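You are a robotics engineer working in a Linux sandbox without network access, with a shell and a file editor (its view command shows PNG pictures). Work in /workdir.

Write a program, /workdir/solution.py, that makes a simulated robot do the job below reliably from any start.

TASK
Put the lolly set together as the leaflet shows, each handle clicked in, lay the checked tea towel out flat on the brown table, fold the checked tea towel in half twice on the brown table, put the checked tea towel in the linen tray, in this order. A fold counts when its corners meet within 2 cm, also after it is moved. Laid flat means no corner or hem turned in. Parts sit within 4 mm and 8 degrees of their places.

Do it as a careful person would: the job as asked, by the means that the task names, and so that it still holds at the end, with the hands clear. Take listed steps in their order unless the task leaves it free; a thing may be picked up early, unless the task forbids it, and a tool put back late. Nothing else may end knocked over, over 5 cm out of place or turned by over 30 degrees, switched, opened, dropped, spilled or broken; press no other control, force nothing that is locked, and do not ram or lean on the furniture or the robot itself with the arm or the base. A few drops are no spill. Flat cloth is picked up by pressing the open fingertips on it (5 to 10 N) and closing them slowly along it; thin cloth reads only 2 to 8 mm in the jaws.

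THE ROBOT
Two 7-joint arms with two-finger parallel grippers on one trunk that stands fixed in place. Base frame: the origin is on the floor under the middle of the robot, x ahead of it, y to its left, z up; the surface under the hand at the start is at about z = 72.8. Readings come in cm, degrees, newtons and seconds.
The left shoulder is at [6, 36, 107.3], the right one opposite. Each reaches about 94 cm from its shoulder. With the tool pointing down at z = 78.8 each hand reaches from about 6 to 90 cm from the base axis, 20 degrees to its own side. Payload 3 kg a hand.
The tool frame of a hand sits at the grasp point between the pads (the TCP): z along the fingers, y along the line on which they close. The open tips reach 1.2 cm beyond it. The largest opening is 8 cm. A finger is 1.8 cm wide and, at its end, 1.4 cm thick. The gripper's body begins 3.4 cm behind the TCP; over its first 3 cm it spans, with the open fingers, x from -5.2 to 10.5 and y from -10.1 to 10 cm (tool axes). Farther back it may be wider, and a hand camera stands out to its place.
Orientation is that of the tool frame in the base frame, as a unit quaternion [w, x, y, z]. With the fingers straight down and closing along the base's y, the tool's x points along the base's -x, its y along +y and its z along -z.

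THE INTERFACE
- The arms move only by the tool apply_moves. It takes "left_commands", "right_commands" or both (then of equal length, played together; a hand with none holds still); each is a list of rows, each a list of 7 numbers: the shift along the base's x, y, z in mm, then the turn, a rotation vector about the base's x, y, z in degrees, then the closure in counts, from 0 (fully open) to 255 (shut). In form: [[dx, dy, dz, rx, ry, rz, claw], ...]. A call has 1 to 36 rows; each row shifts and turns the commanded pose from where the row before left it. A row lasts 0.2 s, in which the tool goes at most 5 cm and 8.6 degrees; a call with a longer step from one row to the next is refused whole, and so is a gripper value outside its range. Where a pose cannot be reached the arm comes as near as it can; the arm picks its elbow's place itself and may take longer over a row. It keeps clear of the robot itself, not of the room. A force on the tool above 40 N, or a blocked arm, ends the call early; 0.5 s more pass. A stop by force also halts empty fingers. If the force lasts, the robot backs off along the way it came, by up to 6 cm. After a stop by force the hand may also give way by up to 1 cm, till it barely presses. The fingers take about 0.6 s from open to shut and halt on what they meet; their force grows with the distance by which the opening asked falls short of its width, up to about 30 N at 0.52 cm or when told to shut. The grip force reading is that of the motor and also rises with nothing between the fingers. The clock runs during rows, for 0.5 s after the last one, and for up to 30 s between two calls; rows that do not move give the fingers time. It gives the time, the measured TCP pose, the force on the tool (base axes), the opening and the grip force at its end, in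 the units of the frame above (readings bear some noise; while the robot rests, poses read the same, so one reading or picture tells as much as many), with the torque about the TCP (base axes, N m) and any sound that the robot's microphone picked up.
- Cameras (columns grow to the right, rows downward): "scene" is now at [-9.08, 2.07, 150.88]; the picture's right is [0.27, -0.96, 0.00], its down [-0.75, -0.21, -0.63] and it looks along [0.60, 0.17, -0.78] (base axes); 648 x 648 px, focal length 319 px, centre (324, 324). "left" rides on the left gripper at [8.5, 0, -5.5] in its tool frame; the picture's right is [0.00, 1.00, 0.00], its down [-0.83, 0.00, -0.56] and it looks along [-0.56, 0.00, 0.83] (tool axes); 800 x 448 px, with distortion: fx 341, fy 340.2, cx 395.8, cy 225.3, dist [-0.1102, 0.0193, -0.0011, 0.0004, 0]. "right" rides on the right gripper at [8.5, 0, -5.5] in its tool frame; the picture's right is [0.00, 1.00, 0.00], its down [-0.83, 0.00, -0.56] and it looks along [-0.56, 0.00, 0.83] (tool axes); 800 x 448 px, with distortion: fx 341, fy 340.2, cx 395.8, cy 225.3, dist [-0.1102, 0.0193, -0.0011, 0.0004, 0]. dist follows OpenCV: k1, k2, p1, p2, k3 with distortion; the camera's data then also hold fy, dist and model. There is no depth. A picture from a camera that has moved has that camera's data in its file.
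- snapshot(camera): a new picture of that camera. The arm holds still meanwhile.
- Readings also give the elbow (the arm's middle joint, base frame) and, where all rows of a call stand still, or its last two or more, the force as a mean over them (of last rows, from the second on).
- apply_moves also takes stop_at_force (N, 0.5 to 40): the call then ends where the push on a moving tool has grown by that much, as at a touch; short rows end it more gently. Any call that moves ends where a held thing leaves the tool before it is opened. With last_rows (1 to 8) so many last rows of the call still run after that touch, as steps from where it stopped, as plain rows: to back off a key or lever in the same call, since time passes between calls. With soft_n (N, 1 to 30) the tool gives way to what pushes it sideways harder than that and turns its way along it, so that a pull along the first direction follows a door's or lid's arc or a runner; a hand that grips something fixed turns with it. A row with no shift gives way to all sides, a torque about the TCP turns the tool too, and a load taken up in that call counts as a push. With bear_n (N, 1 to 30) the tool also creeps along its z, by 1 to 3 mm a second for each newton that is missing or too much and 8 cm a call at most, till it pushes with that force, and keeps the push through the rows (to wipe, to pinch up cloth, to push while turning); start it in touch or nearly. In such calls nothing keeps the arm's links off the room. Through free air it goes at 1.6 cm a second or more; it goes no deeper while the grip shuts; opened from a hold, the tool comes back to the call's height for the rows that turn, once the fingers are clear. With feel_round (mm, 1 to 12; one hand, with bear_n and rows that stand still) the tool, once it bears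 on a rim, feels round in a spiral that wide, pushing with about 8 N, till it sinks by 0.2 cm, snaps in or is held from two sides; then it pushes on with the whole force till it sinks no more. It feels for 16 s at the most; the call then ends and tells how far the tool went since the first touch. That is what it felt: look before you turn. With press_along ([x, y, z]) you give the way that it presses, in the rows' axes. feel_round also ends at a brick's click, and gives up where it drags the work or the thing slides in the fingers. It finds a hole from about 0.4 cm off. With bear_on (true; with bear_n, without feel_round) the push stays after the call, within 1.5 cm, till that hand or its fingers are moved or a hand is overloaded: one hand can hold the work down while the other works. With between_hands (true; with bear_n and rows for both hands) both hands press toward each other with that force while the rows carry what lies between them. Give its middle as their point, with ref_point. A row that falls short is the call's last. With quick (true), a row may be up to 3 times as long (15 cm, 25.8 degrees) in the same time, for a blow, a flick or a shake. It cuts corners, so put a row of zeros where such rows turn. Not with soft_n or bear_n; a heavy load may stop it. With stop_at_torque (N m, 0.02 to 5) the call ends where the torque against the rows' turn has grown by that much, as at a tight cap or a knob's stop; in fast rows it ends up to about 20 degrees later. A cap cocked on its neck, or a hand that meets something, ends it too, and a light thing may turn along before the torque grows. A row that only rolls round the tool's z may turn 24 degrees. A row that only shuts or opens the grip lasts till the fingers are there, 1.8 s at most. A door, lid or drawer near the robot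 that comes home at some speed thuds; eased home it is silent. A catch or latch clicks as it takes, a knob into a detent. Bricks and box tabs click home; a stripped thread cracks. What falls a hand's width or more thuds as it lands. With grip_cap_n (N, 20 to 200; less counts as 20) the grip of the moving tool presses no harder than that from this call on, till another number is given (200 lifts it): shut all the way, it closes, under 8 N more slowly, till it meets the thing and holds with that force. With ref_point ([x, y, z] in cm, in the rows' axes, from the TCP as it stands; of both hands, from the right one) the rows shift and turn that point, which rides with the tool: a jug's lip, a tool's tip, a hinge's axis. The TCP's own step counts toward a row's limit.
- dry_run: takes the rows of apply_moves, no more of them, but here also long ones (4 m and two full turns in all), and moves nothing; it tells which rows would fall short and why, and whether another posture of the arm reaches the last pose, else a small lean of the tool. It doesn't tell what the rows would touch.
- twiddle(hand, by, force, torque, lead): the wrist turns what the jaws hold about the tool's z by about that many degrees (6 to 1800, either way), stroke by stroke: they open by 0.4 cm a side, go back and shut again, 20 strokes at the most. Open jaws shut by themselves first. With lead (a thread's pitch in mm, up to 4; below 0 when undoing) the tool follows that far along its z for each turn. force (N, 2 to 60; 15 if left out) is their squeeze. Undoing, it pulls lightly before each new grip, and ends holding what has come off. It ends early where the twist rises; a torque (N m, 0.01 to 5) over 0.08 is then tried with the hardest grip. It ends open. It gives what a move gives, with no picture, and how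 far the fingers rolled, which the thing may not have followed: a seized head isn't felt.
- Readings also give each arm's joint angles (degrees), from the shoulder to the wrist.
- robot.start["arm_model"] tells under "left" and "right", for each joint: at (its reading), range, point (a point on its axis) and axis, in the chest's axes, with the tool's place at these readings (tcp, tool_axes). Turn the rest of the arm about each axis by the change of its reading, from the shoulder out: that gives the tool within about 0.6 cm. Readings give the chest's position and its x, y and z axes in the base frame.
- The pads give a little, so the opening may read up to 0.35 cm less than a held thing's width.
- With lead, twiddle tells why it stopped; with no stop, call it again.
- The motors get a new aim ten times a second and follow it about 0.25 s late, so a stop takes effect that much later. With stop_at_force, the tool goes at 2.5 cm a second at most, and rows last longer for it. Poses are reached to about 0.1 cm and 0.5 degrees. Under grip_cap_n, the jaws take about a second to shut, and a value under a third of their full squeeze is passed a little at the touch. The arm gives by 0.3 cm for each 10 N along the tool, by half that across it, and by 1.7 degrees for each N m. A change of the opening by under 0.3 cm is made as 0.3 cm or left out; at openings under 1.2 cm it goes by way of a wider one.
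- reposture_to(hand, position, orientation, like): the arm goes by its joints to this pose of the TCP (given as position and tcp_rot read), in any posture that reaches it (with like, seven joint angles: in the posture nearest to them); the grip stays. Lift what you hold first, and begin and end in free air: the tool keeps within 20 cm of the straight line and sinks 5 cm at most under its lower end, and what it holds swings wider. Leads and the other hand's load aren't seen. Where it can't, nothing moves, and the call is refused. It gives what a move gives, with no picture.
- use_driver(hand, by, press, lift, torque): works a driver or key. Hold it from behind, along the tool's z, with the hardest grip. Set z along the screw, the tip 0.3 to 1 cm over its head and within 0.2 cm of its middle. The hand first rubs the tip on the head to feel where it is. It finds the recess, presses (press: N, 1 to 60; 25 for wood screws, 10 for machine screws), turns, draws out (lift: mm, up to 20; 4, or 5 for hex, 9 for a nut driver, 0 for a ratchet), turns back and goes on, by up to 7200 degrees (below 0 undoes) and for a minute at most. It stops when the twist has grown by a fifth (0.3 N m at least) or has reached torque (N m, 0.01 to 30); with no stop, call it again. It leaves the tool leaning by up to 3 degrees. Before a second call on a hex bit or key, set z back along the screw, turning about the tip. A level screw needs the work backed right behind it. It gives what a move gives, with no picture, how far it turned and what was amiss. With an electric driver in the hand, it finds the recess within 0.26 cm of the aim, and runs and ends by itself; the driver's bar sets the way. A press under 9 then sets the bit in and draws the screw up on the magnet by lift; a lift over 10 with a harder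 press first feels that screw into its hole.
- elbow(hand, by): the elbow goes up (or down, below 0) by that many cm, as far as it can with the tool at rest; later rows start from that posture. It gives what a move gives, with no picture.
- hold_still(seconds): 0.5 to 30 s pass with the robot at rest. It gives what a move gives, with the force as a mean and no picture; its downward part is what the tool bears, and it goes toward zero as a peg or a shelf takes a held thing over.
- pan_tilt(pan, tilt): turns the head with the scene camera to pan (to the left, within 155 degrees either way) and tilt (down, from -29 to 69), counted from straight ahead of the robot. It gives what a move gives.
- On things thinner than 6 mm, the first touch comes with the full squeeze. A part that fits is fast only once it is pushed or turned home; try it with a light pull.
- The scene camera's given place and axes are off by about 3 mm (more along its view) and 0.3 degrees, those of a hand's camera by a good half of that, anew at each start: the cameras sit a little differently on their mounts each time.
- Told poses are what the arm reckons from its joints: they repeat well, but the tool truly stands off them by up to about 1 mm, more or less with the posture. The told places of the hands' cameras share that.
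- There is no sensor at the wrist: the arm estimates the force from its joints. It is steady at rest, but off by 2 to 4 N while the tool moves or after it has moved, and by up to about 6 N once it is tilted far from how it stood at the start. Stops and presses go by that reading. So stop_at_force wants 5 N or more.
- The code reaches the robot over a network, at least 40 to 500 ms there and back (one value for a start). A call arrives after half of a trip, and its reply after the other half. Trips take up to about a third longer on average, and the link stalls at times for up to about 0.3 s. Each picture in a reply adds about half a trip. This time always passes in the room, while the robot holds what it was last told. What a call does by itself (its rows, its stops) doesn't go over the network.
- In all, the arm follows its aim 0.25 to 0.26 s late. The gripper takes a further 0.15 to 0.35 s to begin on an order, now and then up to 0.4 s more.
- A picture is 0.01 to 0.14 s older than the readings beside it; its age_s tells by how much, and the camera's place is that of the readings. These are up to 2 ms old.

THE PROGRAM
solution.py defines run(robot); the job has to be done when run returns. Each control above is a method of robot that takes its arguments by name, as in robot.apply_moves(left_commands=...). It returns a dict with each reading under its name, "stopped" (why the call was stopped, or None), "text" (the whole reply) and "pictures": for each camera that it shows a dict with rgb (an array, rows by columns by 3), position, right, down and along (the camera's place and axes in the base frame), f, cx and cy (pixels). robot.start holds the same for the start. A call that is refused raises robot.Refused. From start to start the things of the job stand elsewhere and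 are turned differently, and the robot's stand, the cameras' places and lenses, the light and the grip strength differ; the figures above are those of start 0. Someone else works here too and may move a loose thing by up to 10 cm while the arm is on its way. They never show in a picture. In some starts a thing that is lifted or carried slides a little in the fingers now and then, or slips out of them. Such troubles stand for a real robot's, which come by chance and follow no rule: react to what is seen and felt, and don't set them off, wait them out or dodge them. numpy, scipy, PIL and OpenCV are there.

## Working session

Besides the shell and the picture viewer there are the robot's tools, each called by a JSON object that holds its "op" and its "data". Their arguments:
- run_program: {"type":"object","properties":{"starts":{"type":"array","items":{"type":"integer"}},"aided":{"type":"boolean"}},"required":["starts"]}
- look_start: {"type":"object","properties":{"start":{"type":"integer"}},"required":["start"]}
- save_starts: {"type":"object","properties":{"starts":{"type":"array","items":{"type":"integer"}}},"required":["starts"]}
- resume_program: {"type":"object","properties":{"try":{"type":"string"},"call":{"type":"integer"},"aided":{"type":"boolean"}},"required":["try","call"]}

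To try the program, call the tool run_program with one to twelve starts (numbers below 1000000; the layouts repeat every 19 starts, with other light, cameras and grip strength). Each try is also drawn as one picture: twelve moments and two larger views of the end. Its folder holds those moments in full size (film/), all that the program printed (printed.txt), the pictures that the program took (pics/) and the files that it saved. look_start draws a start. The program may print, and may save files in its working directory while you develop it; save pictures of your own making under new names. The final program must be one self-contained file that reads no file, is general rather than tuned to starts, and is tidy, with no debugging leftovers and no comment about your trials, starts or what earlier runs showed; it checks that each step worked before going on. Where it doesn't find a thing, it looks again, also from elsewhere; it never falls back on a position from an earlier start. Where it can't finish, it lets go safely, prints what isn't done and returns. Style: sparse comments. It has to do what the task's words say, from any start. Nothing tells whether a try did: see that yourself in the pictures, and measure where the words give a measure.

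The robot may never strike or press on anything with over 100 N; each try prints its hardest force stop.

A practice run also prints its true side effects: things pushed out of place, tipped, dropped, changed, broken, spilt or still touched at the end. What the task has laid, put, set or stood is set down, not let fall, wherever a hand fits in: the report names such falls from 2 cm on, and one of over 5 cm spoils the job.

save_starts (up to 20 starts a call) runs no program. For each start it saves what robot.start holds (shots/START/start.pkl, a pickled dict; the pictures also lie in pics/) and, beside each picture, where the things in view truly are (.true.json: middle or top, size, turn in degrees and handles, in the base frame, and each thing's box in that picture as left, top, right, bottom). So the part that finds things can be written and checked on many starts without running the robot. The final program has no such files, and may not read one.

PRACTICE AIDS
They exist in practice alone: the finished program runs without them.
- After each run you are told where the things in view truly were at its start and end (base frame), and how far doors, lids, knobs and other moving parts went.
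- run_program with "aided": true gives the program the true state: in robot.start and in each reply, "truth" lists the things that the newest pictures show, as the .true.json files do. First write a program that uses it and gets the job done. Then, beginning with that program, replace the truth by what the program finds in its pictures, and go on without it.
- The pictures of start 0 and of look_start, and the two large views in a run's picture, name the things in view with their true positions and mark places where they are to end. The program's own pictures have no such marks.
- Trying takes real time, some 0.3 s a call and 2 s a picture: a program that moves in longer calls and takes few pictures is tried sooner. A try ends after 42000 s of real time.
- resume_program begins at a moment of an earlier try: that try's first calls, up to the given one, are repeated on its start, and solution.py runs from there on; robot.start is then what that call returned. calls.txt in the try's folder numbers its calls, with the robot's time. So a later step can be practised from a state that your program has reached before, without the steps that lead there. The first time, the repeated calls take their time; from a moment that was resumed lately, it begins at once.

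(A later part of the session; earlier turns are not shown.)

```bash
cd /workdir && ls && wc -l src/*.py && cat dev/build.sh && cat dev/ed.py
```

```text
dev
old
pics
runs
shots
solution.py
src
start0
   277 src/00_core.py
    45 src/01_dev.py
   169 src/05_rig.py
   183 src/10_vision.py
    83 src/12_models.py
    90 src/14_fit.py
   206 src/16_world.py
   304 src/18_room.py
    86 src/20_grasps.py
   455 src/22_lolly.py
   124 src/30_cloth.py
   456 src/32_towel.py
    74 src/33_flat.py
   129 src/34_fold.py
   209 src/35_rim.py
    50 src/36_stow.py
    59 src/90_run.py
     7 src/95_dev.py
  3006 total
#!/bin/bash
# usage: build.sh [extra dev files]
cd /workdir && cat src/*.py "$@" > solution.py && python3 -c "import ast;ast.parse(open('solution.py').read())" && cat src/*.py > dev/lib.py && wc -l solution.py
def sub(f,a,b,n=1):
    f='/workdir/src/'+f
    import glob; f=glob.glob(f+'*')[0]
    s=open(f).read(); assert s.count(a)>=1,(f,a); assert n!=1 or s.count(a)==1,('many',f,a)
    open(f,'w').write(s.replace(a,b))
def between(f,a,b,new):
    import glob; f=glob.glob('/workdir/src/'+f+'*')[0]
    s=open(f).read(); i=s.index(a); j=s.index(b,i+1) if b else len(s)
    open(f,'w').write(s[:i]+new+s[j:])
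```

```bash
cd /workdir && cat src/35_rim.py
```

```text
class Rim(Towel):
    """Takes all layers of the folded towel by their faces where one side of it sticks out over the table's rim.

    A side is a frame in the middle of that side, with its x into the cloth. A stop tells how far ahead of a side
    and how high the near fingertips are, how far the tools lean and, optionally, how wide the jaws are.
    """

    OVERHANG, SPAN, BITE = 2.5, 10.5, 3.6
    IN_TRAY = frame(-8.3 * X)
    hems = "left"
    TRAY_STOPS = (12.5, 22, 35), (16.0, 16.0, 35), (13.3, 12.3, 35), (6.0, 4.2, 22), (BITE, 1.9, 22)

    @property
    def rim(self):
        return self.room.rim

    def abreast(self, side, ahead, height, lean=0.0, width=0.0, span=SPAN):
        return {h: backed(side @ frame((ahead, SIDE[h] * span, height), rot(Y, -lean)) @ down(width / 2 * X, -90 * SIDE[h]), TIP)
                for h in HANDS}

    def follow(self, side, *stops, **options):
        tools = [self.abreast(side, *stop) for stop in stops]
        stopped = self.rig.move_both({h: [t[h] for t in tools] for h in HANDS}, **options)
        self.check_holds()
        self.room.check(stopped, {})
        self.room.go({hand: tool for hand, tool in tools[-1].items() if not self.rig.is_at(hand, tool)})

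    def work_jaws(self, side, first, last, rows):
        """Goes evenly from one stop to the next, opening included; the jaws are told a row ahead, as they begin late."""
        stops = np.linspace(first, last, rows + 1)
        tools = [self.abreast(side, *stop) for stop in [*stops, last]]
        self.room.check(self.rig.play({h: [t[h] for t in tools] for h in HANDS}, [*stops[1:, 3], last[3], last[3]]), {})

    def feel(self):
        room, rig, site = self.room, self.rig, self.room.rim_site()
        seen = max((site @ frame(left * Y) for left in range(-12, 7)), key=room.elbow_room)
        rig.asked.update(left=0.0, right=0.0)
        room.travel(self.abreast(seen, 0, 10))
        for hand in HANDS:
            for ahead in (-3.5, -6, -8.5):
                room.go({hand: self.abreast(seen, ahead, 2)[hand]}, speed=1.5)
                if not rig.probe(hand, self.abreast(seen, ahead, -1.2)[hand], 0.4, 7):
                    break
                room.go({hand: shifted(rig.pose(hand), 2 * Z)})
            if self.tips(hand)[2] > room.z - 0.6 or not rig.probe(hand, self.abreast(seen, 4, -1.2)[hand], 0.3, 6):
                raise Failure("the table's rim is not where it was seen")
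        log("felt", *(apply(inverse(seen), self.tips(h))[0] + 1.42 for h in HANDS), site[:3, 3])  #D
        felt = midway(*(at_height(self.tips(h), room.z) for h in HANDS)) @ frame(1.42 * X)
        room.rim = felt @ frame((inverse(felt) @ site)[1, 3] * Y)
        room.table.pose = felt @ frame((0.7, (inverse(felt) @ room.table.pose)[1, 3], 0))
        self.follow(felt, (-2.2, -1), (-2.2, 2), (0, 10), speed=1.5)

    def smooth_corners(self, side):
        """Strokes the towel's own corners outward and presses them flat."""
        way = [self.abreast(side, ahead, height, span=span)[self.hems] for ahead, span, height in ((4.6, 8.6, 1.1), (1.2, 11.8, 1.1))]
        self.rig.move(self.hems, way, speed=0.7, settle=0)
        self.rig.probe(self.hems, shifted(way[-1], -1.7 * Z), 0.16, 6)
        errs(self, f"pressed {self.tips(self.hems)[2] - self.room.z:.2f} |", None)  #D
        self.rig.move(self.hems, shifted(way[-1], 2 * Z), speed=1.0, settle=0)

    def draw_out(self, side):
        """Slides the towel under the fingertips until that side of it overhangs."""
        rig, depth = self.rig, self.OVERHANG + 2.1
        rig.asked.update(left=0.0, right=0.0)
        self.room.travel(self.abreast(side, depth, 10))
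        side = self.side_below(side)
        self.smooth_corners(side)
        self.follow(side, (depth, 2), speed=0.8)
        errs(self, "SMOOTHED", self.hems)  #D
        for hand, tool in self.abreast(side, depth, -0.6).items():
            rig.probe(hand, tool, 0.16, 6)
        way = [blend(side, self.rim @ frame(-self.OVERHANG * X), share) @ inverse(side) for share in np.linspace(0, 1, 7)[1:]]
        stopped = rig.move_both({h: [motion @ rig.pose(h) for motion in way] for h in HANDS},
                                speed=0.8, turn=3.0, settle=2, bear_n=4, press_along=[0, 0, -1])
        self.room.check(stopped, {})
        self.follow(self.rim, (2.1, 6), speed=1.5)
        errs(self, "at rim", "left")  #D

    def clears_plate(self, *stop):
        bodies = [Thing(GRIPPER, tool) for tool in self.abreast(self.rim, *stop).values()]
        return Thing(PLATE, np.eye(4)).distance(skin_of(bodies)).min() > 0.45

    def scoop(self):
        """Slips the near fingers under the overhang from the sides, lifts it with the backs of their pads and shuts the jaws on it."""
        room, rig = self.room, self.rig
        lean, dip = next((s for s in SCOOPS if self.clears_plate(-0.45, -s[1], s[0], OPEN, 15.5)), SCOOPS[-1])
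        last = next((angle for angle in (lean, lean - 6) if self.clears_plate(-0.3, 0.4, angle)), 15)
        rig.asked.update(left=OPEN, right=OPEN)
        room.travel(self.abreast(self.rim, 12, 25, 10))
        # With the elbows kept high, leaning takes the wrists round their straight posture.
        for stop in ((10, 24, lean, OPEN), (7, 15, lean, OPEN), (4, 8, lean, OPEN), (-0.45, 3, lean, OPEN, 15.5)):
            rig.unwind(HANDS)
            self.follow(self.rim, stop, speed=1.5, turn=4.0)
        log("  round", *(rig.joints(h)[[2, 4, 5]].round() for h in HANDS))  #D
        self.follow(self.rim, (-0.45, -dip, lean, OPEN, 15.5), speed=0.6, settle=2)
        self.follow(self.rim, (-0.45, -dip, lean, OPEN), speed=0.6, settle=2)
        errs(self, f"under {lean} {last}", "left"); rig.look("right")  #D
        self.follow(self.rim, (-0.3, 0.4, lean, OPEN), speed=0.3)
        self.held.update(left=0, right=0)
        self.work_jaws(self.rim, (-0.3, 0.4, lean, OPEN), (-0.3, 0.4, last, 0), 12)
        errs(self, "shut", "left"); rig.look("right")  #D
        self.follow(self.rim, (5, 6, max(lean, 25)), (14, 21, max(lean, 25)), speed=1.5, smooth=3)

    def let_go(self, side, height, lean):
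        """Lays the held side down and draws the near fingers out from under it."""
        self.follow(side, (self.BITE, height, lean), speed=0.8, smooth=2)
        errs(self, "down", "left")  #D
        self.held.clear()
        self.work_jaws(side, (self.BITE, height, lean, 0), (self.BITE - 0.5, height, lean, 4), 6)
        self.follow(side, (0, height, lean, 4), (-0.6, height + 2, lean, 4), (1, height + 10, 10, 4), speed=0.7)
        errs(self, "let go", None)  #D

    def check_packet(self, side, floor=0.0, highest=np.inf):
        """A layer that sticks out makes the folded towel longer or wider than a quarter.

        From across the towel its corners seem to lie the farther out the higher they are: too little
        shows that the upper ones fall short, too much that one stands up.
        """
        seen = {h: apply(inverse(side), Outline(self.room, self.rig.look(h), floor + 0.5).hems) for h in HANDS}
        hems = {h: np.vstack([points[SIDE[h] * points[:, 1] > 7], 5 * X]) for h, points in seen.items()}
        lengths = np.array([np.ptp(points[:, 0]) for points in hems.values()])
        width, front = hems["left"][:, 1].max() - hems["right"][:, 1].min(), hems[self.hems][:, 0].min()
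        reach = {h: np.max(SIDE[self.hems] * points[points[:, 0] < front + 4, 1], initial=0) for h, points in seen.items()}
        rise = reach[OTHER[self.hems]] - reach[self.hems]
        errs(self, f"PACKET {lengths} {width:.1f} {rise:.1f} |", None)  #D
        if lengths.max() > SHORT / 2 + 1.35 or lengths.min() < SHORT / 2 - 2.7 or abs(width - LONG / 2) > 1.5 or not 0.5 < rise < highest:
            raise Failure("the corners of the folded towel do not meet")

    def side_below(self, guess):
        """The side whose corners the hands' cameras see under them, measured from the towel's own corners."""
        corners = {}
        for hand in HANDS:
            outline, ahead, across = Outline(self.room, self.rig.look(hand)), guess[:3, 0], -SIDE[hand] * guess[:3, 1]
            tip = outline.corner_like(guess[:3, 3] - LONG / 4 * across, unit(ahead + across), 5.0).tip
            corners[hand] = outline.bound(tip, ahead, across)
        errs(self, f"below {np.ravel(apply(inverse(self.site), [*corners.values()])[:, :2])} |", None)  #D
        if abs(norm(corners["left"] - corners["right"]) - LONG / 2) > 2.5:
            raise Failure("a side of the folded towel does not lie straight")
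        return frame(corners[self.hems], midway(*corners.values())[:3, :3]) @ frame(-LONG / 4 * SIDE[self.hems] * Y)

    def fold_again(self, side, hems):
        """Hangs the towel from one end, draws its lower half onto the table and lays the upper half back over it."""
        self.hems = hems
        self.draw_out(side)
        self.scoop()
        self.follow(self.rim, (10, SHORT), (-4, SHORT), speed=2.0, turn=4.0, smooth=3)
        self.rig.rest(2.0)
        self.follow(self.rim, (-4, SHORT - 7), speed=1.5, smooth=2)
        self.follow(self.rim, (27.5, 15.3, 20), speed=2.0, smooth=4)
        self.follow(self.rim, (20.5, 15, 25), (14.5, 10.5, 25), speed=1.4, smooth=4)
        side = self.side_below(self.rim @ frame(3.5 * X))
        self.follow(side, (6.8, 7.6, 25), (4.6, 4.5, 25), speed=0.8, smooth=2)
        side, slide = self.side_below(side), 0.0
        for _ in range(3):
            # The upper half may drag the lower one along.
            aim, before = side @ frame((0.4 * slide - 0.45) * X), side
            self.follow(aim, (self.BITE + 0.5, 3.0, 25), (self.BITE, 1.6, 25), speed=0.8, smooth=2)
            with contextlib.suppress(Failure):
                side = self.side_below(side)
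            slide = (inverse(before) @ side)[0, 3]
            if (inverse(aim) @ side)[0, 3] > 0.05:
                break
        self.let_go(aim, 1.6, 25)
        self.check_packet(side)
        return side

    def berth(self):
        """The nearest place for the tray at which both hands reach into it; its x runs across the tray."""
        room, now, options = self.room, self.room.tray.pose, []
        things = room.obstacles(room.tray)
        taken = np.vstack([things[things[:, 2] < room.z + 1], apply(self.rim, PACKET.skin - self.OVERHANG * X)])
        kept = np.vstack([taken, apply(self.rim, PACKET.skin * [0.6, 1.25, 1] - 3 * X)])
        for ahead, left, turn in itertools.product(range(12, 40, 2), range(-4, 44, 2), range(-30, 41, 10)):
            place = self.rim @ frame((ahead, left, 0), rot(Z, turn))
            pose = min((place @ frame(R=rot(Z, quarter)) for quarter in (90, -90)), key=lambda p: gap(p, now)[1])
            overhang = max(-room.rim_distance(apply(pose, TRAY.corners)).min(), 0)
            if overhang < 3 and clearance([Thing(TRAY, pose)], kept) > 2.5 \
                    and clearance([Thing(TRAY, blend(now, pose, share)) for share in (0.25, 0.5, 0.75)], taken) > 1.5:
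                options.append(((sum(gap(pose, now)) + abs(turn)) / 100 + (overhang / 3) ** 2, place))
        tools = [[self.abreast(place @ self.IN_TRAY, *stop) for stop in self.TRAY_STOPS] for _, place in options]
        costs, joints = np.array([cost for cost, _ in options]), {}
        for hand, arm in self.rig.arms.items() if options else ():
            angles, slack = arm.solve([[stop[hand] for stop in stops] for stops in tools])
            joints[hand], slack = angles.reshape(len(tools), -1, 7), slack.reshape(len(tools), -1).min(1)
            costs += np.where(slack < 4, np.inf, np.maximum(20 - slack, 0) / 15)
        for k in np.argsort(costs)[:np.isfinite(costs).sum()]:
            if all(clearance(hand_parts(stop["left"], 1.6) + hand_parts(stop["right"], 1.6), things) > 2
                   and room.room_between({h: joints[h][k, n] for h in HANDS}) > 2 for n, stop in enumerate(tools[k])):
                log("berth", costs[k], apply(inverse(self.rim), options[k][1][:3, 3])[:2], round(gap(options[k][1], self.rim)[1]))  #D
                return options[k][1]
        raise Failure("there is no place for the tray within both arms' reach")

    def lay_in(self, berth):
        tray = min((self.room.tray.pose @ frame(R=rot(Z, quarter)) for quarter in (90, -90)), key=lambda place: gap(place, berth)[1])
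        side, (over, inside, *along, last) = tray @ self.IN_TRAY, self.TRAY_STOPS
        self.scoop()
        self.follow(blend(self.rim, side, 0.5), over, speed=2.0, turn=4.0, smooth=2)
        self.follow(side, over, speed=2.0, turn=4.0, smooth=3)
        self.rig.rest(2.0)
        self.follow(side, inside, speed=0.8, smooth=2, settle=4)
        errs(self, "inside", "left")  #D
        self.follow(side, *along, speed=1.5, smooth=3)
        self.let_go(side, *last[1:])
        self.check_packet(side, TRAY_FLOOR, 2.4)


SCOOPS = (40, 3.0), (35, 2.7), (30, 2.4), (26, 2.1), (22, 2.0)
```

```bash
cd /workdir && cat src/34_fold.py src/36_stow.py src/90_run.py
```

```text
class Folding(Towel):
    """Folds by lifting the towel at both ends of its middle line and laying it down to one side."""

    # A leaning hand gathers more cloth from one side than from the other.
    LEANS = {0: 0.0, 6: 0.1, 12: 0.35, 17: 1.0, 24: 2.5, 35: 6.0}

    def crease(self, place, half, *stops):
        """Ways for hands that hold a crease along the y of a place."""
        return {h: [(apply(place, [ahead, SIDE[h] * half, height]), -SIDE[h] * place[:3, 1]) for ahead, height in stops] for h in HANDS}

    def awkward(self, place, half, *aheads):
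        """A rough cost of holding a crease ahead of a place: arms stretched, cramped or passing over the other hand."""
        tips, lacks = {h: apply(place, [(ahead, SIDE[h] * half, 0) for ahead in aheads]) for h in HANDS}, []
        for hand, arm in self.rig.arms.items():
            out, across = (tips[hand] - arm.shoulder) * [1, 1, 0], tips[OTHER[hand]] - tips[hand]
            aside = -SIDE[hand] * np.cross(unit(out), across)[:, 2]
            lacks += [(norm(out) - 76) / 8, (38 - norm(out)) / 10, ((out * across).sum(1) < 0) * (19 - aside) / 5]
        return (np.maximum(lacks, 0) ** 2).sum(0).max()

    def strain(self, ways, plan):
        """How awkward it is for the arms to follow their ways from given stances."""
        try:
            return np.mean([cost for cost, _ in self.track(ways, plan)])
        except Failure:
            return np.inf

    def stroke_off(self, way, stroke, width):
        """Opens the jaws on the move, so that the rear fingers lay the pinched ridges flat."""
        rows = {hand: [] for hand in HANDS}
        for share, hand in itertools.product((0.25, 0.5, 0.75, 1, 1, 1), HANDS):
            self.rig.asked[hand] = share * width
            rows[hand].append(self.rig.row(hand, stroke / 12 * way))
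        self.rig.send(rows)
        left, right = map(self.tips, HANDS)
        with contextlib.suppress(Failure):
            self.carry(self.crease(midway(left, right), norm(left - right) / 2, (stroke / 2, 1)), speed=1.0, smooth=1, settle=0)
        self.held.clear()
        self.rig.move_both({hand: shifted(backed(self.rig.pose(hand), 3), 3 * Z) for hand in HANDS}, speed=1.0)

    def half_places(self):
        """Places for the first crease, best first: the towel has to slide from there to the rim."""
        room, options = self.room, []
        things, lane = cKDTree(room.obstacles()[:, :2]), LANE.skin[LANE.skin[:, 2] < 0.1]
        for ahead, left, turn in itertools.product((3, 7), range(-4, 36, 2), range(-90, 91, 15)):
            place = room.rim @ frame(left * Y, rot(Z, turn)) @ frame(-HALF.mean(0))
            place = shifted(place, (ahead - room.rim_distance(apply(place, HALF)).min()) * room.rim[:3, 0])
            side = self.near_end(apply(place, HALF))[0]
            free = [things.query(apply(blend(side, room.rim, share), lane)[:, :2])[0].min() for share in (0, 0.25, 0.5, 0.75)]
            cost = self.awkward(place, 16.5, -24, 0) + self.awkward(side, 10.5, 4) + norm(np.divide(gap(side, room.rim), (60, 60))) ** 2
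            options.append((cost + tightness(free[0] - 2, 5.0) + tightness(min(free) - 0.5, 2.0), place))
        return [option for option in sorted(options, key=lambda option: option[0])[:12] if option[0] < np.inf]

    def near_end(self, corners):
        """The end of the folded towel that faces the rim, and the hand on the side of its hems."""
        ends = (midway(*corners[[2, 1]]), "left"), (midway(*corners[[0, 3]]), "right")
        return min(ends, key=lambda end: gap(end[0], self.room.rim)[1])

    def lifting(self, start, top, half, height):
        shares = (0, 0.25), (0, 0.65), (0.12, 0.95), (0.6, 1), (1, 1)
        return joined(*(self.crease(blend(start, top, across), half, (0, up * height)) for across, up in shares))

    def middle_plan(self, grips):
        """Cost and stances of the pinches. If the arms would meet, the near hand pinches first, in the stance given last, and leans aside."""
        near, far = sorted(HANDS, key=lambda h: grips[h][0][0])
        (spot, ridge, _), plans = grips[near], [(*self.pinch_plan(grips), {})]
        for first in self.stances(near, *grips[near])[:1]:
            cost, plan = self.together({near: itertools.islice(self.holds(near, spot + 0.8 * Z, ridge, first), 24),
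                                        far: self.stances(far, *grips[far])})
            plans.append((first.cost + cost + 0.3, plan, {near: first}))
        return min(plans, key=lambda plan: plan[0])

    def take_middle(self, grips):
        _, plan, first = self.middle_plan(grips)
        for hand in first:
            aside = plan.pop(hand)
            self.room.park([OTHER[hand]])
            self.pinch({hand: grips.pop(hand)}, plan=first)
            self.room.go({hand: aside.tool}, speed=0.5, turn=3.0)
            self.rig.take_posture(hand, aside.tool, aside.joints)
            log("ASIDE", gap(first[hand].tool, aside.tool)[1])  #D
        if not self.pinch_sides(grips, plan=plan):
            raise Failure("the hands got no good hold of the towel's middle")

    def fold_once(self, corners):
        """Returns the corners of the folded towel, those of the crease first."""
        places, options = self.half_places(), []
        for grips in self.middle_grips(corners, RIDGE, NIP):
            cost, plan, _ = self.middle_plan(grips)
            start, half = midway(grips["left"][0], grips["right"][0]), norm(grips["left"][0] - grips["right"][0]) / 2
            for rank, place in places if plan else ():
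                lift = self.lifting(start, place @ frame(-32.5 * X), half, HALF_DROP + 4)
                lay = self.crease(place, half, (-30.5, HALF_DROP + 0.3), (-19.3, HALF_DROP - 2), (-9, 12), (-2, 3), (0.5, 1))
                options.append((cost + rank + self.strain(joined(lift, lay, self.crease(place, half, (6.5, 2))), plan), grips, lift, lay, place))
        log("fold options", np.array([o[0] for o in options]), np.array([p[0] for p in places])[[0, -1]])  #D
        cost, *choice = min(options, key=lambda option: option[0], default=[np.inf])
        if cost == np.inf:
            raise Failure("the arms cannot fold the towel where it lies")
        grips, lift, lay, place = choice
        log("place", apply(inverse(self.site), place[:3, 3])[:2], round(bearing(place[:3, 0]) - bearing(self.site[:3, 0])))  #D
        self.take_middle(grips)
        self.carry(lift, speed=2.0, smooth=3)
        self.rig.rest(2.0)
        errs(self, "up 1")  #D
        self.carry(lay, speed=2.0, smooth=3)
        self.stroke_off(place[:3, 0], 6.0, 6.0)
        return apply(place, HALF)

    def check_half(self, corners):
        """Where the corners do not meet, the folded towel is longer or wider than a half."""
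        outlines, corners = self.close_ups(corners, 0.4)
        ways = unit(np.roll(corners, -1, 0) - corners)
        bounds = np.array([o.bound(corners[k], ways[k], -ways[k - 1]) for k, o in enumerate(outlines)])
        lacks = [-outlines[k].reach(bounds[k], unit(ways[k] - ways[k - 1])) for k in (2, 3)]
        excess = (sides_of(bounds) - [SHORT, LONG / 2] * 2)[1:]
        errs(self, f"FOLD1 {excess} {np.array(lacks)} |", None)  #D
        if (excess > [1.75, 1.35, 1.75]).any() or excess.min() < -1.5 or max(lacks) > 1.3:
            raise Failure("the first fold is askew")
        return corners


def midway(left, right):
    """The level frame in the middle between two points, with its y toward the first."""
    return frame((left + right) / 2, rot(Z, bearing(left - right) - 90))


def joined(*ways):
    return {hand: [stop for way in ways for stop in way[hand]] for hand in HANDS}


# ---------------------------------------------------------------- the tray

def locate_tray(room):
    """Measures the tray with the left camera; if it is not where it was, the head looks for it."""
    room.park(["right"])
    for pan, least in ((40, 0.75), (25, 0.6), (55, 0.45), (40, 0.4)):
        if room.tray:
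            tray = Thing(TRAY, room.tray.pose)
            share = fit(tray, [(p, hiders(p)) for p in room.look_at("left", tray.middle, 42, [0])], (2, 2, 0, 0, 0, 5))
            log("tray", tray.pose[:3, 3], bearing(tray.pose[:3, 0]), share, [(t.get("middle", t.get("top")), t.get("yaw")) for t in room.rig.robot.truth if "tray" in t["name"]])  #D
            if share > least:
                room.tray = Thing(TRAY_WALLS, tray.pose)
                return tray.pose
        room.park()
        room.rig.turn_head(pan, 50)
        room.tray = find_tray(room.rig.look("scene"), room.table) or room.tray
    raise Failure("the tray is not to be seen")


def slide_tray(room, goal):
    """Takes a wall of the tray with the left hand and slides the tray to the goal."""
    rig, arm = room.rig, room.rig.arms["left"]
    for _ in range(4):
        now = room.tray.pose
        goal = min((goal @ frame(R=rot(Z, half)) for half in (0, 180)), key=lambda p: gap(p, now)[1])
        if gap(now, goal)[0] < 1.5 and gap(now, goal)[1] < 5:
            return
        way, options = [blend(now, goal, share) for share in np.linspace(0, 1, 9)], []
        walls = (0, 15.2), (90, 11.2), (180, 15.2), (270, 11.2)
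        for (turn, reach), along, flip, lean in itertools.product(walls, (0, 5, -5), (90, -90), (0, 15, -15)):
            hold = down(rot(Z, turn) @ [reach, along, 3.2], turn + flip, lean)
            joints, slack = arm.solve([pose @ hold for pose in way])
            if slack.min() > 4 and np.abs(np.diff(joints, axis=0)).max() < 45:
                options.append((reach / 4 + abs(along) / 5 + abs(lean) / 15 + max(25 - slack.min(), 0) / 5, hold, joints[0]))
        if not options:
            raise Failure("the tray is out of reach")
        _, hold, joints = min(options, key=lambda option: option[0])
        rig.asked["left"] = 3.2
        room.travel({"left": shifted(now @ hold, 5 * Z)}, {"left": joints})
        if not rig.probe("left", now @ hold, 0.5, 8) and rig.grip("left", 0.0, wait=2, grip_cap_n=200) > 0.15:
            log("wall", hold[:3, 3], rig.opening("left"), rig.state["left_finger_force"])  #D
            rig.move("left", [pose @ hold for pose in way[1:]], speed=1.2, turn=3.5, smooth=3)
            log("slid", rig.force("left"), rig.opening("left"), rig.state["stopped"])  #D
            room.tray.pose = rig.pose("left") @ inverse(hold)
        rig.grip("left", 3.2, wait=2)
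        room.go({"left": room.raised(rig.pose("left"), 8)}, speed=2.0)
        locate_tray(room)
    raise Failure("the tray does not go where it should")


# ---------------------------------------------------------------- the job

def fold_and_stow(room, afresh):
    rim, folding = Rim(room), Folding(room)
    if room.rim is None:
        rim.feel()
    corners = folding.check_half(folding.fold_once(Spreading(room).spread(afresh)))
    rim.draw_out(rim.fold_again(*folding.near_end(corners)))
    locate_tray(room)
    berth = rim.berth()
    errs(rim, "FOLD2")  #D
    slide_tray(room, berth @ frame(R=rot(Z, 90)))
    rim.lay_in(berth)


def put_towel_away(room):
    home, stowed = locate_tray(room), False
    room.rig.grip(HANDS, 0.0, grip_cap_n=200)
    for attempt in range(24):
        try:
            Towel(room).put_down()
            room.park()
            slide_tray(room, home)
            stowed and errs(Towel(room), "SUCCESS"); stowed &= not PAR["again"]  #D
            if stowed:
                return
            fold_and_stow(room, attempt % 3 == 0)
            stowed = True
        except (Failure, room.rig.robot.Refused) as trouble:
            reason = trouble
            true(Towel(room), f"TROUBLE {trouble}")  #D
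    raise Failure(reason)


def do_job(room):
    room.go({h: shifted(room.rig.pose(h), [-4, 0, 10]) for h in HANDS})
    room.park()
    room.calibrate_cameras()
    room.find_furniture()
    Assembly(room).run()
    room.park()
    dump(room, f'room{CALLS[0]}.pkl'); log("ASSEMBLED")  #D
    put_towel_away(room)


def run(robot):
    robot = Spy(robot)  #D
    room = Room(Rig(robot))
    try:
        do_job(room)
    except (Failure, robot.Refused) as trouble:
        print(f"Not done: {'' if len(room.seated) == len(SEATS) else 'the lolly set and '}the towel, as {trouble}.")
        with contextlib.suppress(Failure):
            if room.carried:
                Assembly(room).recover()
            elif room.pinched:
                Towel(room).put_down()
    with contextlib.suppress(Failure):
        room.park()
```

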